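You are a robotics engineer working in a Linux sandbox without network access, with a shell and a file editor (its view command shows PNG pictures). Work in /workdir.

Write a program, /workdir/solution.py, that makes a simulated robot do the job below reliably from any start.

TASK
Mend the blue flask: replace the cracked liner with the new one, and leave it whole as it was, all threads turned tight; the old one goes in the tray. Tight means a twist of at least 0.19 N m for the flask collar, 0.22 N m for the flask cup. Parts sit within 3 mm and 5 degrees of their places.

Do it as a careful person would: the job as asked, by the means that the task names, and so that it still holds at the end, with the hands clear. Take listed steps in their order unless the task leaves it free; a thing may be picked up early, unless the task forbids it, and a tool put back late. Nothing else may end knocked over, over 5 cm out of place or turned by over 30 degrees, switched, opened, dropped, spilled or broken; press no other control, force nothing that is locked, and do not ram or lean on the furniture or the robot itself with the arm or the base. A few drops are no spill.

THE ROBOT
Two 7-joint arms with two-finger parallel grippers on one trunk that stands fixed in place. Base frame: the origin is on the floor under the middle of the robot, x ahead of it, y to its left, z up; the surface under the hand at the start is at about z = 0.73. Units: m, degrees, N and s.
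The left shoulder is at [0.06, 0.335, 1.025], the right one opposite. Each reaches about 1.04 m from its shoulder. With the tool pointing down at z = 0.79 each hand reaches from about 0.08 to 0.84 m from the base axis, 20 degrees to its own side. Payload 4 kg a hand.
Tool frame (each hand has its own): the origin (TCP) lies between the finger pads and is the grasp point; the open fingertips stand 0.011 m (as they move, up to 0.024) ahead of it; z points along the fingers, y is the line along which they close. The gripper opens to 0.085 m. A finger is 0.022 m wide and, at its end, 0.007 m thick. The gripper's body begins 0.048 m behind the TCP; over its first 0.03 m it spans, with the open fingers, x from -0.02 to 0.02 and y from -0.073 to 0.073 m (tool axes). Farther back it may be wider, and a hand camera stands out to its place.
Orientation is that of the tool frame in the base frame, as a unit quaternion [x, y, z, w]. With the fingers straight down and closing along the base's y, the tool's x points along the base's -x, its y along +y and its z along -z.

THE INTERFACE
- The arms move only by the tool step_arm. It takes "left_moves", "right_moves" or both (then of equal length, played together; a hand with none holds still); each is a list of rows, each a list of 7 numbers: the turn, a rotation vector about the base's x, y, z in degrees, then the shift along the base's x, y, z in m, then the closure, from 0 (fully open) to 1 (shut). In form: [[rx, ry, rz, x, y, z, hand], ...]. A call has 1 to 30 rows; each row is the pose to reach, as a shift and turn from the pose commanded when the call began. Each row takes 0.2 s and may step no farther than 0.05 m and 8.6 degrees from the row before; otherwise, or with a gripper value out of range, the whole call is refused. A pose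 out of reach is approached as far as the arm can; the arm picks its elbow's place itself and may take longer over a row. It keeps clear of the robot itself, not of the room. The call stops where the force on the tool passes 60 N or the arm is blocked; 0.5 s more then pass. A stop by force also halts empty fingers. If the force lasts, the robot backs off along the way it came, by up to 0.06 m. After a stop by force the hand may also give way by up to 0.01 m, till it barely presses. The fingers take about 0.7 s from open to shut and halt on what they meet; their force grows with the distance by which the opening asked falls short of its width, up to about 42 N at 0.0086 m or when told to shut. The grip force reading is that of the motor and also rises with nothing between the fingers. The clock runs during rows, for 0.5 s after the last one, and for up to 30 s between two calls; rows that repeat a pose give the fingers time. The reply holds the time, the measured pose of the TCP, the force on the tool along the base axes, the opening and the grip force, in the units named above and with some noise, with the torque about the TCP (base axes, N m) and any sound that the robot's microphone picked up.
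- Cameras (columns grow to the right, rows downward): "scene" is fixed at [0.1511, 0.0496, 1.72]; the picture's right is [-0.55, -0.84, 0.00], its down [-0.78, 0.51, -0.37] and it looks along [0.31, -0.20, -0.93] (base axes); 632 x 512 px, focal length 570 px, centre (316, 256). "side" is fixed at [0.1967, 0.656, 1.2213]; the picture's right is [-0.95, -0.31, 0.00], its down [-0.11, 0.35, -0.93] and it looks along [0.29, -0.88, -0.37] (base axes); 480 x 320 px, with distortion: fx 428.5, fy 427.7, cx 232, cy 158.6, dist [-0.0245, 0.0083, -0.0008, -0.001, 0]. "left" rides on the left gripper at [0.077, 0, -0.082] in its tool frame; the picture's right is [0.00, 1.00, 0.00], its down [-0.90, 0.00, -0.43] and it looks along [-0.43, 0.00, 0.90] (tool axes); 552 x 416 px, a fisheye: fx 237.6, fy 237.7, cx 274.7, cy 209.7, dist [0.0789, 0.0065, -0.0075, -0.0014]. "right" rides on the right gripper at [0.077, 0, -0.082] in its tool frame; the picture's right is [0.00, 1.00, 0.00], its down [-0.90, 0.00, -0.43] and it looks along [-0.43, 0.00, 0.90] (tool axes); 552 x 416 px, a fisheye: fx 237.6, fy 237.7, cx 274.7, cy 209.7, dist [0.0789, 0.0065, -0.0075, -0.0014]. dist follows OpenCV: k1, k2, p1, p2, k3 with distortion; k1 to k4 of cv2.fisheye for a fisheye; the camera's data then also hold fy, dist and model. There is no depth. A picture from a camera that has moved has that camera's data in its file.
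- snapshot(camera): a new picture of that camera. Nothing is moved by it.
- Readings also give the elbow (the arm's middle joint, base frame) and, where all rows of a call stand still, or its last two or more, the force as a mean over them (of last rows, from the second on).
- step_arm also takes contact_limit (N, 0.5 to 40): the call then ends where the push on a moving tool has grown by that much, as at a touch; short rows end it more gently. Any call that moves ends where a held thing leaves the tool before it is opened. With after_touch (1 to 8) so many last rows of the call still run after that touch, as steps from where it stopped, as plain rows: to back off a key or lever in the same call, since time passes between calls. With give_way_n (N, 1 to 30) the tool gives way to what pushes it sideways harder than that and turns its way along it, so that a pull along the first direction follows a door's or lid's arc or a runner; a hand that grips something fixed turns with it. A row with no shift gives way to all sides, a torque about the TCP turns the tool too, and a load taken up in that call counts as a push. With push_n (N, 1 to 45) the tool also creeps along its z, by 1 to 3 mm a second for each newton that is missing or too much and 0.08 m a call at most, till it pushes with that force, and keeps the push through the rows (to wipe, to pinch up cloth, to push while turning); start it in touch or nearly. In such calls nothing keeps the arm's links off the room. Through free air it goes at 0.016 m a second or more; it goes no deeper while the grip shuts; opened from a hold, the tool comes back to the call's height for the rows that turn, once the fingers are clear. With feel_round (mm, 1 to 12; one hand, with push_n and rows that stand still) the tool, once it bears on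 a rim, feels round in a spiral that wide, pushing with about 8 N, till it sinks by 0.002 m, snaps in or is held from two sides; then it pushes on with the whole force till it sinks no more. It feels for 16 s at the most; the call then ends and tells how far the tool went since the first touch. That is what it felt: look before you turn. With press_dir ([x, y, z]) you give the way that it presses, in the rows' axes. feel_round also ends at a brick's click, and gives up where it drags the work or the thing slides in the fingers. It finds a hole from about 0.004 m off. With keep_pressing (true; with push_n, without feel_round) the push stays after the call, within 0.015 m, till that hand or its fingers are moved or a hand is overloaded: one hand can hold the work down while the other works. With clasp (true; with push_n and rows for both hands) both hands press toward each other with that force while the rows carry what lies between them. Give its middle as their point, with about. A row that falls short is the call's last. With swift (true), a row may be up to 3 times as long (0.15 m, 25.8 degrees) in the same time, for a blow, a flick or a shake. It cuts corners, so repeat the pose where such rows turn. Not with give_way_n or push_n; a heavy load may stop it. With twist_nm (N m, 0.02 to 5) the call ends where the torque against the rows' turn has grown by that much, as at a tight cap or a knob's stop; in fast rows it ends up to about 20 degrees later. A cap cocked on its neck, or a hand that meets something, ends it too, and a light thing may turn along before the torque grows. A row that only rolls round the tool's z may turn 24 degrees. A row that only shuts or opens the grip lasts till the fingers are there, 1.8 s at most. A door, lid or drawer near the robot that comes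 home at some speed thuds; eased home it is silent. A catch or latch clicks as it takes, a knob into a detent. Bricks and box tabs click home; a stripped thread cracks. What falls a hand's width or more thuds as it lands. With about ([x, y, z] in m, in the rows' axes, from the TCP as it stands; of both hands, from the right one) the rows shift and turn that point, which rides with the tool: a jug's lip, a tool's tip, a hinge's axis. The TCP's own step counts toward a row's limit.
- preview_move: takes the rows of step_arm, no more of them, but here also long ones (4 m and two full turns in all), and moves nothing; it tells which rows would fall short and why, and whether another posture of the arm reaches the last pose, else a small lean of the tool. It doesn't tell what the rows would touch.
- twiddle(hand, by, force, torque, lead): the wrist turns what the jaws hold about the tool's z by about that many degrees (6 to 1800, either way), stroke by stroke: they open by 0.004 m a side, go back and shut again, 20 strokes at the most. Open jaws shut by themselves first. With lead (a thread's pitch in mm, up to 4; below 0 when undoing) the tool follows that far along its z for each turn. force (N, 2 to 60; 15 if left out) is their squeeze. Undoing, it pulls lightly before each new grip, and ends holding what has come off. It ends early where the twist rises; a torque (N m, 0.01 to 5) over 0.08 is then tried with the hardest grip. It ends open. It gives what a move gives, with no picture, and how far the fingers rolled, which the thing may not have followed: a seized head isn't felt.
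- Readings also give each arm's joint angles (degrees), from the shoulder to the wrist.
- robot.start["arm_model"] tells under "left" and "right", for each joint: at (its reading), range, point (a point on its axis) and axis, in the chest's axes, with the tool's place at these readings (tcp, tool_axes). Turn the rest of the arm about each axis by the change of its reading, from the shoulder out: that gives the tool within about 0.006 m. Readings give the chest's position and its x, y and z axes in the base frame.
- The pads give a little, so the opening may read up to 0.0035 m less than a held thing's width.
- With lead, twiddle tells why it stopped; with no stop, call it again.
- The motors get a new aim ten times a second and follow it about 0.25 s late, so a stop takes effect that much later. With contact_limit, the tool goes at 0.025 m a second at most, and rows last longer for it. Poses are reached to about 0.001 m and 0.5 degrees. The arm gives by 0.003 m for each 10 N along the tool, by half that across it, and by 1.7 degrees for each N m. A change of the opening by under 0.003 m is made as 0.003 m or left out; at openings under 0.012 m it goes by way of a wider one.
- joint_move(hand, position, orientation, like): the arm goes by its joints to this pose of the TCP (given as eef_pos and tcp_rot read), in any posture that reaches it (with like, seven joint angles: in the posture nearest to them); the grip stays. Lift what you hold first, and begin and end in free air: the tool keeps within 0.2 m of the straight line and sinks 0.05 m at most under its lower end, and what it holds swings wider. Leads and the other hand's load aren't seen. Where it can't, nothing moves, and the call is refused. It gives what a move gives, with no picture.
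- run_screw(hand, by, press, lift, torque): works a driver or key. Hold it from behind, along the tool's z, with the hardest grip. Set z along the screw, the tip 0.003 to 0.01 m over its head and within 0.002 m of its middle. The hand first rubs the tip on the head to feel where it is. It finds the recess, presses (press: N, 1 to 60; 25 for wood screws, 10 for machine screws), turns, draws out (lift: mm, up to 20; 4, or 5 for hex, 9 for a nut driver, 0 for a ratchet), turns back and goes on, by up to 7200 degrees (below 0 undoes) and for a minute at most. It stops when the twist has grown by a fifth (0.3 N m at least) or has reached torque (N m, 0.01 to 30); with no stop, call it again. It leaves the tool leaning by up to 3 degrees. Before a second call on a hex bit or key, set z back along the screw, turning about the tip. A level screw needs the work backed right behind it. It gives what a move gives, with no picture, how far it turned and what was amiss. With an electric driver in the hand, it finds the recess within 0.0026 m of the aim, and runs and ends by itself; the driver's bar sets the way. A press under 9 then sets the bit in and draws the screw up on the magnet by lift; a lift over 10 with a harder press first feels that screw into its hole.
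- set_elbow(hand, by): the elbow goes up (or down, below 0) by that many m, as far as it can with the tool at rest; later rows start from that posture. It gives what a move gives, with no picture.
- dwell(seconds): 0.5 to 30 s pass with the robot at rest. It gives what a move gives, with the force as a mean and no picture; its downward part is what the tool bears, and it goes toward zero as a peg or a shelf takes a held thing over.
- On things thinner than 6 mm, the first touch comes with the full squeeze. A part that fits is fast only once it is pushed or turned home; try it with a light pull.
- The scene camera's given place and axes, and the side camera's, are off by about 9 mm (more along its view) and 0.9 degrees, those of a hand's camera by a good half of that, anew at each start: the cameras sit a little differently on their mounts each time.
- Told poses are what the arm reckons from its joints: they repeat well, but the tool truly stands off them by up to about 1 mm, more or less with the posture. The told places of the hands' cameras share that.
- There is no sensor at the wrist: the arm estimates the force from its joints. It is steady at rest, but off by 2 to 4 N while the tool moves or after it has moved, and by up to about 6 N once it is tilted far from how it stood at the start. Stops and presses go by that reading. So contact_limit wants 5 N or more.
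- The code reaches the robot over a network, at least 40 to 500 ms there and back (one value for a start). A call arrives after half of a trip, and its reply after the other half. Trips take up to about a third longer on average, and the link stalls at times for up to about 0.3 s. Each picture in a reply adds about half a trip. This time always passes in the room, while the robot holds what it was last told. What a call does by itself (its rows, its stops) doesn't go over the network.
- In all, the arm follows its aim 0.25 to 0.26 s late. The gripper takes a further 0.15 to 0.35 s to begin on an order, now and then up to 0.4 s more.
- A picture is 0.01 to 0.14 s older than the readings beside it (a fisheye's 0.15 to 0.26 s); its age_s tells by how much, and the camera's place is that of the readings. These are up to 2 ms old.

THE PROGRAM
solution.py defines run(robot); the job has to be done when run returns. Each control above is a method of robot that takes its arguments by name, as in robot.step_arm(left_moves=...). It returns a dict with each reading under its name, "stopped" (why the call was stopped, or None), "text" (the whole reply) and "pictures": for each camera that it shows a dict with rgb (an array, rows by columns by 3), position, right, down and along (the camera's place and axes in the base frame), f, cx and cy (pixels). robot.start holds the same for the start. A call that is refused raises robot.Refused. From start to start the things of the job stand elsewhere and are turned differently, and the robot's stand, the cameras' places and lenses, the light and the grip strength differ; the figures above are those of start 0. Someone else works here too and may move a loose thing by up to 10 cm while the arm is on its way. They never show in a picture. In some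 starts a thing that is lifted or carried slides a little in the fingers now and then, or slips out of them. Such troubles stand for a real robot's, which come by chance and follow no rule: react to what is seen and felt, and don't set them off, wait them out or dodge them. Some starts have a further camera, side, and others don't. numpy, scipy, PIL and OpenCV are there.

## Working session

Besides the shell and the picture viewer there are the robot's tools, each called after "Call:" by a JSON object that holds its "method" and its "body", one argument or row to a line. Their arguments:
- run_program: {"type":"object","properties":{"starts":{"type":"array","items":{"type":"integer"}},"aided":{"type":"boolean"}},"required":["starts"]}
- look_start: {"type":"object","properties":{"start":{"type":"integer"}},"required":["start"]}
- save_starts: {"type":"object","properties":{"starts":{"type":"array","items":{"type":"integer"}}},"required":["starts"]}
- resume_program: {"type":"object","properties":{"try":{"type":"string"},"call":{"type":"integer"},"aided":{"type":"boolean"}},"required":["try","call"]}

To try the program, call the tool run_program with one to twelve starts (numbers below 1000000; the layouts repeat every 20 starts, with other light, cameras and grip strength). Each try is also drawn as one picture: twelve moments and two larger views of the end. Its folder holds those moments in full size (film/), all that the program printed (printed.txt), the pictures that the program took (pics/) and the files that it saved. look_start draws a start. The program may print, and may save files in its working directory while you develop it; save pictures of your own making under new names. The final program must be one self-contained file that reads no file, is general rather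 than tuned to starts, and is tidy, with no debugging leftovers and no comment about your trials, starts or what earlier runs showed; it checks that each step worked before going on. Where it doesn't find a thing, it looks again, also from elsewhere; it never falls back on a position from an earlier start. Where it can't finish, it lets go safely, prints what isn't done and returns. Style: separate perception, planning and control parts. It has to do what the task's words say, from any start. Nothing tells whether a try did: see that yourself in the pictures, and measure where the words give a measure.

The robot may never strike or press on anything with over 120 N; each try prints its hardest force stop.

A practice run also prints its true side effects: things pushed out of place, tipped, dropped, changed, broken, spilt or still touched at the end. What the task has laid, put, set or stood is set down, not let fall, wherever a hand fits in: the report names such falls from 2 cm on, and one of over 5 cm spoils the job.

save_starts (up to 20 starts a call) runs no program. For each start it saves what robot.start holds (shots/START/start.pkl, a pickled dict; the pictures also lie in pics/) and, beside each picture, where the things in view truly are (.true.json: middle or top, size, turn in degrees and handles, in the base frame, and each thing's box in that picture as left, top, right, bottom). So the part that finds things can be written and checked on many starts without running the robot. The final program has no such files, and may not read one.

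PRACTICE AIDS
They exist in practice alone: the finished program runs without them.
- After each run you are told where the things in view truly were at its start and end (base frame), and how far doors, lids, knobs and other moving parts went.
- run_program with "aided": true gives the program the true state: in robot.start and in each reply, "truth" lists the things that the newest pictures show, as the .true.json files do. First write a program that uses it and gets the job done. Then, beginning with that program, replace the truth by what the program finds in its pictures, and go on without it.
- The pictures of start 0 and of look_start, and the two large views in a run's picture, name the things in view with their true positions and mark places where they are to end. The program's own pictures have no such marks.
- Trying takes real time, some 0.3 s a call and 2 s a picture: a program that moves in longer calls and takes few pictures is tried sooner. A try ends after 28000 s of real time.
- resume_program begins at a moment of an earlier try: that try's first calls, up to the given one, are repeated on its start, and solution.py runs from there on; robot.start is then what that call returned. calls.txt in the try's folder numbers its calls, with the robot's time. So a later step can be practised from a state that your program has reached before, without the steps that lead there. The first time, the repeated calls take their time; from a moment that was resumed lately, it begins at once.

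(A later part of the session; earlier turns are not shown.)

Call:
{"method": "run_program", "body": {
  "starts": [3012,3013,3014,3015,3016,3017,3018,3019,81000,81007,81014,81004]
}}

```text
start 3012: the program ran to its end; ended at 642 s after 331 calls; force stops 0; side effects: none; picture: runs/044_start3012/film.png
truly, at the start (base frame, m): flask casing middle [0.381, 0.167, 0.805], turned -21.0 degrees; new liner middle [0.357, -0.024, 0.817], turned -121.0 degrees; flask cup middle [0.381, 0.166, 0.896], turned -21.0 degrees; tray top [0.415, -0.19, 0.734], turned -90.0 degrees; tray middle [0.415, -0.19, 0.745], turned -90.0 degrees
truly, at the end (base frame, m): flask casing middle [0.381, 0.166, 0.805], turned -21.0 degrees; new liner middle [0.381, 0.167, 0.825], turned 168.0 degrees; flask cup middle [0.381, 0.166, 0.896], turned 67.0 degrees; cracked liner middle [0.414, -0.192, 0.821], turned 35.0 degrees; lemon box middle [0.465, 0.405, 0.739], turned -4.0 degrees; teal mailer right inner wall middle [0.345, 0.508, 0.731], turned to -0.0 degrees (shut 90.0, open 0.0); lime box middle [0.485, 0.485, 0.739], turned 3.0 degrees; tray middle [0.415, -0.19, 0.745], turned -90.0 degrees; teal mailer right front ear middle [0.273, 0.569, 0.731], turned to -0.0 degrees (shut 90.0, open 0.0)
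truly, parts that move: teal mailer right inner wall turns from 90 (shut) to 0 (open) degrees: -0 at the start, -0 to -0 on the way, -0 at the end; teal mailer right wall top turns from 90 (shut) to 0 (open) degrees: -0 at the start, -0 to -0 on the way, -0 at the end; teal mailer right outer wall turns from 90 (shut) to 0 (open) degrees: -0 at the start, -0 to -0 on the way, -0 at the end; teal mailer right back ear turns from 90 (shut) to 0 (open) degrees: 0 at the start, 0 to 0 on the way, 0 at the end; teal mailer right front ear turns from 90 (shut) to 0 (open) degrees: -0 at the start, -0 to -0 on the way, -0 at the end; teal mailer right lid wing turns from 90 (shut) to 0 (open) degrees: 0 at the start, 0 to 0 on the way, 0 at the end; teal mailer front wall turns from 90 (shut) to 0 (open) degrees: 0 at the start, 0 to 0 on the way, 0 at the end
Done: the flask is mended and the cracked liner is in the tray.

start 3013: the program ran to its end; ended at 686 s after 358 calls; force stops 0; side effects: none; picture: runs/044_start3013/film.png
truly, at the start (base frame, m): flask casing middle [0.536, 0.073, 0.805], turned -88.0 degrees; new liner middle [0.437, 0.057, 0.817], turned 158.0 degrees; flask cup middle [0.536, 0.073, 0.896], turned -88.0 degrees; tray top [0.477, -0.08, 0.734], turned 92.0 degrees; tray middle [0.477, -0.08, 0.745], turned 92.0 degrees; teal mailer right inner wall middle [0.395, 0.358, 0.731], turned to -0.0 degrees (shut 90.0, open 0.0); lemon box middle [0.515, 0.255, 0.739], turned -4.0 degrees; teal mailer right wall top middle [0.395, 0.385, 0.731], turned to -0.0 degrees (shut 90.0, open 0.0); lime box middle [0.535, 0.335, 0.739], turned 3.0 degrees; teal mailer right outer wall middle [0.395, 0.412, 0.731], turned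 to -0.0 degrees (shut 90.0, open 0.0); teal mailer right front ear middle [0.323, 0.419, 0.731], turned to -0.0 degrees (shut 90.0, open 0.0); teal mailer right back ear middle [0.467, 0.419, 0.731], turned to 0.0 degrees (shut 90.0, open 0.0); leaflet middle [0.774, -0.143, 0.863], turned -90.0 degrees
truly, at the end (base frame, m): flask casing middle [0.533, 0.072, 0.805], turned -90.0 degrees; new liner middle [0.533, 0.072, 0.825], turned 35.0 degrees; flask cup middle [0.533, 0.072, 0.896], turned 0.0 degrees; cracked liner middle [0.478, -0.083, 0.821], turned -7.0 degrees; tray top [0.477, -0.08, 0.734], turned 92.0 degrees; lemon box middle [0.515, 0.255, 0.739], turned -4.0 degrees; lime box middle [0.535, 0.335, 0.739], turned 3.0 degrees; teal mailer right inner wall middle [0.395, 0.358, 0.731], turned to -0.0 degrees (shut 90.0, open 0.0); teal mailer right wall top middle [0.395, 0.385, 0.731], turned to -0.0 degrees (shut 90.0, open 0.0); teal mailer right back ear middle [0.467, 0.419, 0.731], turned to 0.0 degrees (shut 90.0, open 0.0); teal mailer right lid wing middle [0.543, 0.427, 0.731], turned to 0.0 degrees (shut 90.0, open 0.0); teal mailer right outer wall middle [0.395, 0.412, 0.731], turned to -0.0 degrees (shut 90.0, open 0.0); tray middle [0.477, -0.08, 0.745], turned 92.0 degrees; teal mailer right front ear middle [0.323, 0.419, 0.731], turned to -0.0 degrees (shut 90.0, open 0.0); teal mailer back wall middle [0.469, 0.52, 0.731], turned to -0.0 degrees (shut 90.0, open 0.0); teal mailer lid middle [0.542, 0.52, 0.731], turned to -0.0 degrees (shut 90.0, open 0.0)
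truly, parts that move: teal mailer right inner wall turns from 90 (shut) to 0 (open) degrees: -0 at the start, -0 to -0 on the way, -0 at the end; teal mailer right wall top turns from 90 (shut) to 0 (open) degrees: -0 at the start, -0 to -0 on the way, -0 at the end; teal mailer right outer wall turns from 90 (shut) to 0 (open) degrees: -0 at the start, -0 to -0 on the way, -0 at the end; teal mailer right front ear turns from 90 (shut) to 0 (open) degrees: -0 at the start, -0 to -0 on the way, -0 at the end; teal mailer right back ear turns from 90 (shut) to 0 (open) degrees: 0 at the start, 0 to 0 on the way, 0 at the end; teal mailer right lid wing turns from 90 (shut) to 0 (open) degrees: 0 at the start, 0 to 0 on the way, 0 at the end; teal mailer lid turns from 90 (shut) to 0 (open) degrees: -0 at the start, -0 to -0 on the way, -0 at the end; teal mailer back wall turns from 90 (shut) to 0 (open) degrees: -0 at the start, -0 to -0 on the way, -0 at the end
Done: the flask is mended and the cracked liner is in the tray.

start 3014: the program ran to its end; ended at 852 s after 391 calls; force stops 0; side effects: none; picture: runs/044_start3014/film.png
truly, at the start (base frame, m): flask casing middle [0.51, 0.164, 0.805], turned -94.0 degrees; new liner middle [0.527, 0.247, 0.817], turned 124.0 degrees; flask cup middle [0.51, 0.164, 0.896], turned -94.0 degrees; tray top [0.328, 0.045, 0.734], turned 18.0 degrees; tray middle [0.328, 0.045, 0.745], turned 18.0 degrees; lemon box middle [0.465, 0.405, 0.739], turned -4.0 degrees; lime box middle [0.485, 0.485, 0.739], turned 3.0 degrees; teal mailer right inner wall middle [0.345, 0.508, 0.731], turned to -0.0 degrees (shut 90.0, open 0.0); leaflet middle [0.722, -0.097, 0.863], turned -91.0 degrees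; teal mailer right back ear middle [0.417, 0.569, 0.731], turned to 0.0 degrees (shut 90.0, open 0.0); teal mailer right wall top middle [0.345, 0.535, 0.731], turned to -0.0 degrees (shut 90.0, open 0.0); teal mailer right lid wing middle [0.493, 0.577, 0.731], turned to 0.0 degrees (shut 90.0, open 0.0)
truly, at the end (base frame, m): flask casing middle [0.51, 0.165, 0.805], turned -98.0 degrees; new liner middle [0.51, 0.165, 0.825], turned -66.0 degrees; flask cup middle [0.51, 0.165, 0.896], turned -7.0 degrees; cracked liner middle [0.327, 0.044, 0.821], turned 0.0 degrees; tray top [0.328, 0.045, 0.734], turned 18.0 degrees; lemon box middle [0.465, 0.405, 0.739], turned -4.0 degrees; lime box middle [0.485, 0.485, 0.739], turned 3.0 degrees; teal mailer right inner wall middle [0.345, 0.508, 0.731], turned to -0.0 degrees (shut 90.0, open 0.0); teal mailer right wall top middle [0.345, 0.535, 0.731], turned to -0.0 degrees (shut 90.0, open 0.0); tray middle [0.328, 0.045, 0.745], turned 18.0 degrees; teal mailer right outer wall middle [0.345, 0.562, 0.731], turned to -0.0 degrees (shut 90.0, open 0.0); teal mailer right front ear middle [0.272, 0.569, 0.731], turned to -0.0 degrees (shut 90.0, open 0.0)
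truly, parts that move: teal mailer right inner wall turns from 90 (shut) to 0 (open) degrees: -0 at the start, -0 to -0 on the way, -0 at the end; teal mailer right back ear turns from 90 (shut) to 0 (open) degrees: 0 at the start, 0 to 0 on the way, 0 at the end; teal mailer right wall top turns from 90 (shut) to 0 (open) degrees: -0 at the start, -0 to -0 on the way, -0 at the end; teal mailer right lid wing turns from 90 (shut) to 0 (open) degrees: 0 at the start, 0 to 0 on the way, 0 at the end; teal mailer right outer wall turns from 90 (shut) to 0 (open) degrees: -0 at the start, -0 to -0 on the way, -0 at the end; teal mailer right front ear turns from 90 (shut) to 0 (open) degrees: -0 at the start, -0 to -0 on the way, -0 at the end
Done: the flask is mended and the cracked liner is in the tray.

start 3015: the program ran to its end; ended at 604 s after 343 calls; force stops 0; side effects: none; picture: runs/044_start3015/film.png
truly, at the start (base frame, m): flask casing middle [0.373, -0.029, 0.805], turned -73.0 degrees; new liner middle [0.544, 0.205, 0.817], turned -100.0 degrees; flask cup middle [0.373, -0.029, 0.896], turned -73.0 degrees; tray top [0.415, -0.19, 0.734], turned -90.0 degrees; tray middle [0.415, -0.19, 0.745], turned -90.0 degrees
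truly, at the end (base frame, m): flask casing middle [0.373, -0.028, 0.805], turned -77.0 degrees; new liner middle [0.374, -0.028, 0.825], turned 141.0 degrees; flask cup middle [0.373, -0.028, 0.896], turned 15.0 degrees; cracked liner middle [0.416, -0.194, 0.821], turned 3.0 degrees; tray middle [0.415, -0.19, 0.745], turned -90.0 degrees; lemon box middle [0.465, 0.405, 0.739], turned -4.0 degrees; leaflet middle [0.705, -0.101, 0.863], turned -92.0 degrees
truly, parts that move: teal mailer right inner wall turns from 90 (shut) to 0 (open) degrees: -0 at the start, -0 to -0 on the way, -0 at the end; teal mailer right wall top turns from 90 (shut) to 0 (open) degrees: -0 at the start, -0 to -0 on the way, -0 at the end; teal mailer right lid wing turns from 90 (shut) to 0 (open) degrees: 0 at the start, 0 to 0 on the way, 0 at the end; teal mailer right back ear turns from 90 (shut) to 0 (open) degrees: 0 at the start, 0 to 0 on the way, 0 at the end; teal mailer right outer wall turns from 90 (shut) to 0 (open) degrees: -0 at the start, -0 to -0 on the way, -0 at the end
Done: the flask is mended and the cracked liner is in the tray.

start 3016: the program ran to its end; ended at 643 s after 333 calls; force stops 0; side effects: none; picture: runs/044_start3016/film.png
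truly, at the start (base frame, m): flask casing middle [0.351, -0.033, 0.805], turned -20.0 degrees; new liner middle [0.466, 0.005, 0.817], turned -112.0 degrees; flask cup middle [0.351, -0.033, 0.896], turned -20.0 degrees; tray top [0.415, -0.24, 0.734], turned -90.0 degrees; tray middle [0.415, -0.24, 0.745], turned -90.0 degrees; leaflet middle [0.711, 0.015, 0.863], turned -107.0 degrees; lemon box middle [0.465, 0.355, 0.739], turned -4.0 degrees
truly, at the end (base frame, m): flask casing middle [0.351, -0.032, 0.805], turned -17.0 degrees; new liner middle [0.351, -0.031, 0.825], turned 151.0 degrees; flask cup middle [0.351, -0.032, 0.896], turned 100.0 degrees; cracked liner middle [0.417, -0.244, 0.821], turned 39.0 degrees; tray middle [0.415, -0.24, 0.745], turned -90.0 degrees; lemon box middle [0.465, 0.355, 0.739], turned -4.0 degrees; leaflet middle [0.711, 0.015, 0.863], turned -107.0 degrees
truly, parts that move: teal mailer right inner wall turns from 90 (shut) to 0 (open) degrees: -0 at the start, -0 to -0 on the way, -0 at the end; teal mailer right lid wing turns from 90 (shut) to 0 (open) degrees: 0 at the start, 0 to 0 on the way, 0 at the end; teal mailer right back ear turns from 90 (shut) to 0 (open) degrees: 0 at the start, 0 to 0 on the way, 0 at the end; teal mailer right wall top turns from 90 (shut) to 0 (open) degrees: -0 at the start, -0 to -0 on the way, -0 at the end; teal mailer right outer wall turns from 90 (shut) to 0 (open) degrees: -0 at the start, -0 to -0 on the way, -0 at the end; teal mailer right front ear turns from 90 (shut) to 0 (open) degrees: -0 at the start, -0 to -0 on the way, -0 at the end
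Done: the flask is mended and the cracked liner is in the tray.

start 3017: the program ran to its end; ended at 729 s after 372 calls; force stops 0; side effects: none; picture: runs/044_start3017/film.png
truly, at the start (base frame, m): flask casing middle [0.594, 0.086, 0.805], turned -73.0 degrees; new liner middle [0.478, 0.119, 0.817], turned 102.0 degrees; flask cup middle [0.594, 0.086, 0.896], turned -73.0 degrees; tray top [0.515, -0.19, 0.734], turned -90.0 degrees
truly, at the end (base frame, m): flask casing middle [0.593, 0.088, 0.805], turned -87.0 degrees; new liner middle [0.593, 0.088, 0.825], turned -30.0 degrees; flask cup middle [0.593, 0.088, 0.896], turned 5.0 degrees; cracked liner middle [0.517, -0.189, 0.821], turned 1.0 degrees; tray top [0.515, -0.19, 0.734], turned -90.0 degrees; lemon box middle [0.565, 0.405, 0.739], turned -4.0 degrees; lime box middle [0.585, 0.485, 0.739], turned 3.0 degrees; leaflet middle [0.844, -0.02, 0.863], turned -82.0 degrees; tray middle [0.515, -0.19, 0.745], turned -90.0 degrees; teal mailer right inner wall middle [0.445, 0.508, 0.731], turned to -0.0 degrees (shut 90.0, open 0.0); teal mailer right wall top middle [0.445, 0.535, 0.731], turned to -0.0 degrees (shut 90.0, open 0.0)
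truly, parts that move: teal mailer right inner wall turns from 90 (shut) to 0 (open) degrees: -0 at the start, -0 to -0 on the way, -0 at the end; teal mailer right wall top turns from 90 (shut) to 0 (open) degrees: -0 at the start, -0 to -0 on the way, -0 at the end; teal mailer right outer wall turns from 90 (shut) to 0 (open) degrees: -0 at the start, -0 to -0 on the way, -0 at the end; teal mailer right front ear turns from 90 (shut) to 0 (open) degrees: -0 at the start, -0 to -0 on the way, -0 at the end
Done: the flask is mended and the cracked liner is in the tray.

start 3018: the program ran to its end; ended at 704 s after 374 calls; force stops 0; side effects: none; picture: runs/044_start3018/film.png
truly, at the start (base frame, m): flask casing middle [0.593, 0.078, 0.805], turned -109.0 degrees; new liner middle [0.436, 0.014, 0.817], turned 150.0 degrees; flask cup middle [0.593, 0.078, 0.896], turned -109.0 degrees; tray top [0.515, -0.19, 0.734], turned -90.0 degrees; tray middle [0.515, -0.19, 0.745], turned -90.0 degrees
truly, at the end (base frame, m): flask casing middle [0.593, 0.079, 0.805], turned -121.0 degrees; new liner middle [0.593, 0.079, 0.825], turned 33.0 degrees; flask cup middle [0.593, 0.079, 0.896], turned -24.0 degrees; cracked liner middle [0.519, -0.192, 0.821], turned -30.0 degrees; lemon box middle [0.565, 0.405, 0.739], turned -4.0 degrees; lime box middle [0.585, 0.485, 0.739], turned 3.0 degrees; tray middle [0.515, -0.19, 0.745], turned -90.0 degrees; leaflet middle [0.843, -0.025, 0.863], turned -100.0 degrees; teal mailer right inner wall middle [0.445, 0.508, 0.731], turned to -0.0 degrees (shut 90.0, open 0.0); teal mailer right wall top middle [0.445, 0.535, 0.731], turned to -0.0 degrees (shut 90.0, open 0.0)
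truly, parts that move: teal mailer right inner wall turns from 90 (shut) to 0 (open) degrees: -0 at the start, -0 to -0 on the way, -0 at the end; teal mailer right wall top turns from 90 (shut) to 0 (open) degrees: -0 at the start, -0 to -0 on the way, -0 at the end; teal mailer right outer wall turns from 90 (shut) to 0 (open) degrees: -0 at the start, -0 to -0 on the way, -0 at the end; teal mailer right front ear turns from 90 (shut) to 0 (open) degrees: -0 at the start, -0 to -0 on the way, -0 at the end
Done: the flask is mended and the cracked liner is in the tray.

start 3019: the program ran to its end; ended at 1720 s after 749 calls; force stops 0; side effects: none; picture: runs/044_start3019/film.png
truly, at the start (base frame, m): flask casing middle [0.485, -0.035, 0.805], turned -116.0 degrees; new liner middle [0.466, 0.122, 0.817], turned 170.0 degrees; flask cup middle [0.485, -0.035, 0.896], turned -116.0 degrees; tray top [0.415, -0.19, 0.734], turned -90.0 degrees; tray middle [0.415, -0.19, 0.745], turned -90.0 degrees; leaflet middle [0.673, -0.087, 0.863], turned -92.0 degrees
truly, at the end (base frame, m): flask casing middle [0.49, -0.034, 0.805], turned -113.0 degrees; new liner middle [0.49, -0.034, 0.825], turned 61.0 degrees; flask stopper middle [0.49, -0.034, 0.913], turned -14.0 degrees; flask collar middle [0.49, -0.034, 0.887], turned 2.0 degrees; flask cup middle [0.368, -0.02, 0.763], turned 20.0 degrees; cracked liner middle [0.417, -0.193, 0.821], turned -39.0 degrees; tray top [0.416, -0.192, 0.734], turned -90.0 degrees; tray middle [0.416, -0.192, 0.745], turned -90.0 degrees; lemon box middle [0.465, 0.405, 0.739], turned -4.0 degrees; leaflet middle [0.673, -0.087, 0.863], turned -92.0 degrees
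truly, parts that move: teal mailer right inner wall turns from 90 (shut) to 0 (open) degrees: -0 at the start, -0 to -0 on the way, -0 at the end; teal mailer right wall top turns from 90 (shut) to 0 (open) degrees: -0 at the start, -0 to -0 on the way, -0 at the end; teal mailer right outer wall turns from 90 (shut) to 0 (open) degrees: -0 at the start, -0 to -0 on the way, -0 at the end; teal mailer right front ear turns from 90 (shut) to 0 (open) degrees: -0 at the start, -0 to -0 on the way, -0 at the end; teal mailer right lid wing turns from 90 (shut) to 0 (open) degrees: 0 at the start, 0 to 0 on the way, 0 at the end
Trouble: the cup has slipped out of the right hand.
Trouble: the cup is not found.
Trouble: the cup is not found.
Trouble: the cup is not found.
Trouble: the cup is not found.
Trouble: the cup is not found.
Trouble: the cup is not found.
Trouble: the cup is not found.
Trouble: the cup is not found.
Trouble: the cup is not found.
Trouble: the cup is not found.
Trouble: the cup is not found.
Not done: the cup is not known to be in place on the flask.
Not done: the cracked liner is not known to be in the tray.

start 81000: the program ran to its end; ended at 683 s after 352 calls; force stops 0; side effects: none; picture: runs/044_start81000/film.png
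truly, at the start (base frame, m): flask casing middle [0.593, -0.05, 0.805], turned -63.0 degrees; new liner middle [0.469, 0.129, 0.817], turned -103.0 degrees; flask cup middle [0.593, -0.05, 0.896], turned -63.0 degrees; tray top [0.515, -0.29, 0.734], turned -90.0 degrees; tray middle [0.515, -0.29, 0.745], turned -90.0 degrees
truly, at the end (base frame, m): flask casing middle [0.59, -0.049, 0.805], turned -63.0 degrees; new liner middle [0.59, -0.049, 0.825], turned 131.0 degrees; flask cup middle [0.59, -0.049, 0.896], turned 25.0 degrees; cracked liner middle [0.52, -0.29, 0.821], turned 4.0 degrees; lemon box middle [0.565, 0.305, 0.739], turned -4.0 degrees; tray middle [0.515, -0.29, 0.745], turned -90.0 degrees; leaflet middle [0.787, -0.216, 0.863], turned -88.0 degrees; lime box middle [0.585, 0.385, 0.739], turned 3.0 degrees
truly, parts that move: teal mailer right inner wall turns from 90 (shut) to 0 (open) degrees: -0 at the start, -0 to -0 on the way, -0 at the end; teal mailer right wall top turns from 90 (shut) to 0 (open) degrees: -0 at the start, -0 to -0 on the way, -0 at the end; teal mailer right outer wall turns from 90 (shut) to 0 (open) degrees: -0 at the start, -0 to -0 on the way, -0 at the end; teal mailer right front ear turns from 90 (shut) to 0 (open) degrees: -0 at the start, -0 to -0 on the way, -0 at the end; teal mailer right back ear turns from 90 (shut) to 0 (open) degrees: 0 at the start, 0 to 0 on the way, 0 at the end; teal mailer right lid wing turns from 90 (shut) to 0 (open) degrees: 0 at the start, 0 to 0 on the way, 0 at the end
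Done: the flask is mended and the cracked liner is in the tray.

start 81007: the program ran to its end; ended at 672 s after 327 calls; force stops 0; side effects: none; picture: runs/044_start81007/film.png
truly, at the start (base frame, m): flask casing middle [0.494, 0.02, 0.805], turned -12.0 degrees; new liner middle [0.4, 0.175, 0.817], turned -158.0 degrees; flask cup middle [0.494, 0.02, 0.896], turned -12.0 degrees; tray top [0.415, -0.19, 0.734], turned -90.0 degrees; tray middle [0.415, -0.19, 0.745], turned -90.0 degrees
truly, at the end (base frame, m): flask casing middle [0.493, 0.02, 0.805], turned -11.0 degrees; new liner middle [0.494, 0.021, 0.825], turned 71.0 degrees; flask cup middle [0.493, 0.02, 0.896], turned 78.0 degrees; cracked liner middle [0.416, -0.191, 0.821], turned 66.0 degrees; leaflet middle [0.716, 0.073, 0.863], turned -91.0 degrees; tray middle [0.415, -0.19, 0.745], turned -90.0 degrees; lemon box middle [0.465, 0.405, 0.739], turned -4.0 degrees; lime box middle [0.485, 0.485, 0.739], turned 3.0 degrees
truly, parts that move: teal mailer right inner wall turns from 90 (shut) to 0 (open) degrees: -0 at the start, -0 to -0 on the way, -0 at the end; teal mailer right wall top turns from 90 (shut) to 0 (open) degrees: -0 at the start, -0 to -0 on the way, -0 at the end; teal mailer right outer wall turns from 90 (shut) to 0 (open) degrees: -0 at the start, -0 to -0 on the way, -0 at the end; teal mailer right back ear turns from 90 (shut) to 0 (open) degrees: 0 at the start, 0 to 0 on the way, 0 at the end; teal mailer right lid wing turns from 90 (shut) to 0 (open) degrees: 0 at the start, 0 to 0 on the way, 0 at the end
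Done: the flask is mended and the cracked liner is in the tray.

start 81014: the program ran to its end; ended at 944 s after 444 calls; force stops 0; side effects: none; picture: runs/044_start81014/film.png
truly, at the start (base frame, m): flask casing middle [0.51, 0.164, 0.805], turned -94.0 degrees; new liner middle [0.527, 0.247, 0.817], turned 124.0 degrees; flask cup middle [0.51, 0.164, 0.896], turned -94.0 degrees; tray top [0.328, 0.045, 0.734], turned 18.0 degrees; tray middle [0.328, 0.045, 0.745], turned 18.0 degrees; lemon box middle [0.465, 0.405, 0.739], turned -4.0 degrees; leaflet middle [0.722, -0.097, 0.863], turned -91.0 degrees; lime box middle [0.485, 0.485, 0.739], turned 3.0 degrees
truly, at the end (base frame, m): flask casing middle [0.511, 0.164, 0.805], turned -94.0 degrees; new liner middle [0.511, 0.163, 0.825], turned 78.0 degrees; flask cup middle [0.511, 0.164, 0.896], turned -4.0 degrees; cracked liner middle [0.326, 0.042, 0.821], turned 3.0 degrees; tray top [0.328, 0.045, 0.734], turned 18.0 degrees; lemon box middle [0.465, 0.405, 0.739], turned -4.0 degrees; lime box middle [0.485, 0.485, 0.739], turned 3.0 degrees; teal mailer right inner wall middle [0.345, 0.508, 0.731], turned to -0.0 degrees (shut 90.0, open 0.0); tray middle [0.328, 0.045, 0.745], turned 18.0 degrees; teal mailer right wall top middle [0.345, 0.535, 0.731], turned to -0.0 degrees (shut 90.0, open 0.0); teal mailer right back ear middle [0.417, 0.569, 0.731], turned to 0.0 degrees (shut 90.0, open 0.0); teal mailer right lid wing middle [0.493, 0.577, 0.731], turned to 0.0 degrees (shut 90.0, open 0.0); teal mailer right outer wall middle [0.345, 0.562, 0.731], turned to -0.0 degrees (shut 90.0, open 0.0); teal mailer right front ear middle [0.273, 0.569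, 0.731], turned to -0.0 degrees (shut 90.0, open 0.0)
truly, parts that move: teal mailer right inner wall turns from 90 (shut) to 0 (open) degrees: -0 at the start, -0 to -0 on the way, -0 at the end; teal mailer right wall top turns from 90 (shut) to 0 (open) degrees: -0 at the start, -0 to -0 on the way, -0 at the end; teal mailer right lid wing turns from 90 (shut) to 0 (open) degrees: 0 at the start, 0 to 0 on the way, 0 at the end; teal mailer right back ear turns from 90 (shut) to 0 (open) degrees: 0 at the start, 0 to 0 on the way, 0 at the end; teal mailer right outer wall turns from 90 (shut) to 0 (open) degrees: -0 at the start, -0 to -0 on the way, -0 at the end; teal mailer right front ear turns from 90 (shut) to 0 (open) degrees: -0 at the start, -0 to -0 on the way, -0 at the end; teal mailer lid turns from 90 (shut) to 0 (open) degrees: -0 at the start, -0 to -0 on the way, -0 at the end; teal mailer tuck flap turns from 90 (shut) to 0 (open) degrees: -0 at the start, -0 to -0 on the way, -0 at the end
Trouble: the stopper cannot be gripped where it stands.
Done: the flask is mended and the cracked liner is in the tray.

start 81004: the program ran to its end; ended at 657 s after 352 calls; force stops 0; side effects: none; picture: runs/044_start81004/film.png
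truly, at the start (base frame, m): flask casing middle [0.604, 0.167, 0.805], turned -80.0 degrees; new liner middle [0.696, 0.273, 0.817], turned -92.0 degrees; flask cup middle [0.604, 0.167, 0.896], turned -80.0 degrees; tray top [0.477, -0.038, 0.734], turned -168.0 degrees; tray middle [0.477, -0.038, 0.745], turned -168.0 degrees; leaflet middle [0.826, -0.048, 0.863], turned -94.0 degrees
truly, at the end (base frame, m): flask casing middle [0.603, 0.168, 0.805], turned -89.0 degrees; new liner middle [0.603, 0.168, 0.825], turned 145.0 degrees; flask cup middle [0.603, 0.168, 0.896], turned 7.0 degrees; cracked liner middle [0.474, -0.037, 0.821], turned -10.0 degrees; tray top [0.477, -0.038, 0.734], turned -168.0 degrees; lemon box middle [0.565, 0.405, 0.739], turned -4.0 degrees; lime box middle [0.585, 0.485, 0.739], turned 3.0 degrees; teal mailer right inner wall middle [0.445, 0.508, 0.731], turned to -0.0 degrees (shut 90.0, open 0.0); teal mailer right wall top middle [0.445, 0.535, 0.731], turned to -0.0 degrees (shut 90.0, open 0.0); teal mailer right back ear middle [0.517, 0.569, 0.731], turned to 0.0 degrees (shut 90.0, open 0.0); teal mailer right lid wing middle [0.593, 0.577, 0.731], turned to 0.0 degrees (shut 90.0, open 0.0); teal mailer right outer wall middle [0.445, 0.562, 0.731], turned to -0.0 degrees (shut 90.0, open 0.0); tray middle [0.477, -0.038, 0.745], turned -168.0 degrees; teal mailer right front ear middle [0.373, 0.569, 0.731], turned to -0.0 degrees (shut 90.0, open 0.0)
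truly, parts that move: teal mailer right inner wall turns from 90 (shut) to 0 (open) degrees: -0 at the start, -0 to -0 on the way, -0 at the end; teal mailer right wall top turns from 90 (shut) to 0 (open) degrees: -0 at the start, -0 to -0 on the way, -0 at the end; teal mailer right lid wing turns from 90 (shut) to 0 (open) degrees: 0 at the start, 0 to 0 on the way, 0 at the end; teal mailer right back ear turns from 90 (shut) to 0 (open) degrees: 0 at the start, 0 to 0 on the way, 0 at the end; teal mailer right outer wall turns from 90 (shut) to 0 (open) degrees: -0 at the start, -0 to -0 on the way, -0 at the end; teal mailer tuck flap turns from 90 (shut) to 0 (open) degrees: -0 at the start, -0 to -0 on the way, -0 at the end; teal mailer lid turns from 90 (shut) to 0 (open) degrees: -0 at the start, -0 to -0 on the way, -0 at the end; teal mailer right front ear turns from 90 (shut) to 0 (open) degrees: -0 at the start, -0 to -0 on the way, -0 at the end
Done: the flask is mended and the cracked liner is in the tray.
```

View /workdir/runs/044_start3019/film.png

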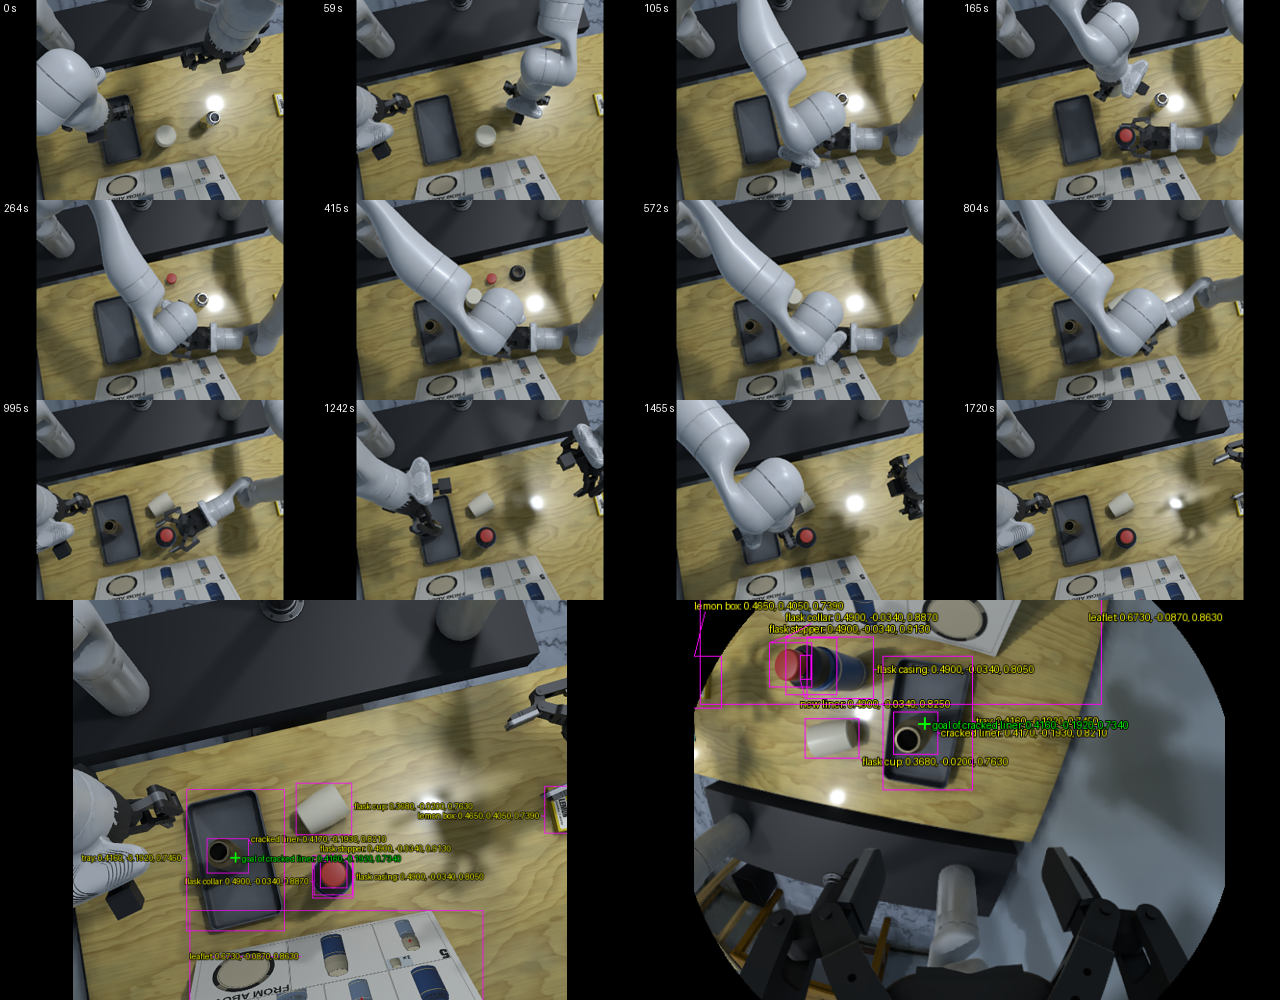

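```bash
cd /workdir && ls runs/044_start3019 runs/044_start3019/film; ls runs/044_start3019/pics | wc -l; sed -n 255,400p runs/044_start3019/calls.txt | cut -c1-200; ls src dev; wc -l src/*.py
```

```text
runs/044_start3019:
calls.txt
film
film.png
pics
printed.txt
solution.py

runs/044_start3019/film:
00_0s.png
01_59s.png
02_105s.png
03_165s.png
04_264s.png
05_415s.png
06_572s.png
07_804s.png
08_995s.png
09_1242s.png
10_1455s.png
11_1720s.png
548
255 562.9 s snapshot
256 566.4 s step_arm
257 568.6 s set_elbow
258 571.6 s step_arm
259 572.0 s snapshot
260 572.6 s snapshot
261 576.2 s step_arm
262 577.7 s step_arm
263 579.2 s step_arm
264 582.7 s step_arm
265 583.1 s snapshot
266 588.1 s step_arm
267 589.8 s step_arm
268 590.2 s snapshot
269 590.7 s snapshot
270 593.2 s step_arm
271 596.8 s step_arm
272 597.2 s snapshot
273 600.1 s step_arm
274 600.4 s snapshot
275 601.9 s step_arm
276 606.0 s step_arm
277 608.2 s step_arm
278 608.5 s snapshot
279 611.4 s step_arm
280 612.9 s step_arm
281 614.5 s step_arm
282 617.2 s step_arm
283 619.1 s step_arm
284 620.6 s step_arm
285 623.0 s step_arm
286 625.4 s step_arm
287 627.6 s step_arm
288 638.7 s joint_move
289 644.9 s joint_move
290 647.5 s step_arm
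291 647.9 s snapshot
292 648.4 s snapshot
293 652.5 s step_arm
294 652.8 s snapshot
295 653.4 s snapshot
296 655.4 s step_arm
297 655.8 s snapshot
298 656.3 s snapshot
299 660.3 s step_arm
300 660.7 s snapshot
301 661.2 s snapshot
302 664.9 s step_arm
303 665.3 s snapshot
304 665.9 s snapshot
305 668.4 s step_arm
306 683.2 s joint_move
307 685.3 s step_arm
308 685.7 s snapshot
309 686.3 s snapshot
310 689.7 s step_arm
311 690.1 s snapshot
312 692.0 s step_arm
313 692.4 s snapshot
314 696.6 s step_arm
315 698.7 s step_arm
316 699.0 s snapshot
317 703.3 s step_arm
318 704.5 s step_arm
319 704.9 s snapshot
320 710.1 s step_arm
321 711.8 s step_arm
322 712.2 s snapshot
323 712.7 s snapshot
324 714.9 s step_arm
325 717.8 s step_arm
326 719.3 s step_arm
327 721.8 s step_arm
328 724.1 s step_arm
329 726.2 s step_arm
330 737.9 s joint_move
331 743.9 s joint_move
332 746.6 s step_arm
333 747.0 s snapshot
334 747.5 s snapshot
335 751.6 s step_arm
336 751.9 s snapshot
337 752.4 s snapshot
338 754.5 s step_arm
339 754.9 s snapshot
340 755.4 s snapshot
341 759.5 s step_arm
342 759.8 s snapshot
343 760.4 s snapshot
344 764.0 s step_arm
345 764.4 s snapshot
346 764.9 s snapshot
347 767.4 s step_arm
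348 783.0 s joint_move
349 785.2 s step_arm
350 785.6 s snapshot
351 786.1 s snapshot
352 789.5 s step_arm
353 789.9 s snapshot
354 791.8 s step_arm
355 792.3 s snapshot
356 796.6 s step_arm
357 799.0 s step_arm
358 799.4 s snapshot
359 803.6 s step_arm
360 804.9 s step_arm
361 805.2 s snapshot
362 810.4 s step_arm
363 812.0 s step_arm
364 812.4 s snapshot
365 813.0 s snapshot
366 815.2 s step_arm
367 818.2 s step_arm
368 820.0 s step_arm
369 822.4 s step_arm
370 824.6 s step_arm
371 826.7 s step_arm
372 837.4 s joint_move
373 843.3 s joint_move
374 845.9 s step_arm
375 846.2 s snapshot
376 846.8 s snapshot
377 850.8 s step_arm
378 851.2 s snapshot
379 851.8 s snapshot
380 853.8 s step_arm
381 854.2 s snapshot
382 854.7 s snapshot
383 858.8 s step_arm
384 859.1 s snapshot
385 859.6 s snapshot
386 863.3 s step_arm
387 863.7 s snapshot
388 864.2 s snapshot
389 866.9 s step_arm
390 882.3 s joint_move
391 884.4 s step_arm
392 884.7 s snapshot
393 885.4 s snapshot
394 888.8 s step_arm
395 889.1 s snapshot
396 891.0 s step_arm
397 891.4 s snapshot
398 895.7 s step_arm
399 897.7 s step_arm
400 898.0 s snapshot
dev:
col.py
e1.py
e10.py
e2.py
e3.py
e4.py
e5.py
e6.py
e7.py
e8.py
e9.py
final.py
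geo.py
hook.py
jumps.py
lay.py
lib.py
log.txt
margins.py
mk.sh
mont.py
rec.py
replay.py
s1.py
s2.py
scenes.py
show.py
sim.py
sim2.py
t1.py
t10.py
t11.py
t12.py
t13.py
t14.py
t15.py
t16.py
t17.py
t18.py
t19.py
t2.py
t20.py
t21.py
t22.py
t23.py
t24.py
t25.py
t26.py
t3.py
t30.py
t31.py
t4.py
t40.py
t41.py
t42.py
t43.py
t44.py
t45.py
t46.py
t5.py
t6.py
t7.py
t8.py
t9.py
x1.py
x2.py
x_back.py
x_drop.py
x_fall.py
x_lean.py
x_snag.py
x_trouble.py
x_wedge.py
xlib.py

src:
a_head.py
b_view.py
c_find.py
d_plan.py
e_control.py
f_job.py
  138 src/a_head.py
  233 src/b_view.py
  271 src/c_find.py
  471 src/d_plan.py
  209 src/e_control.py
  535 src/f_job.py
 1857 total
```

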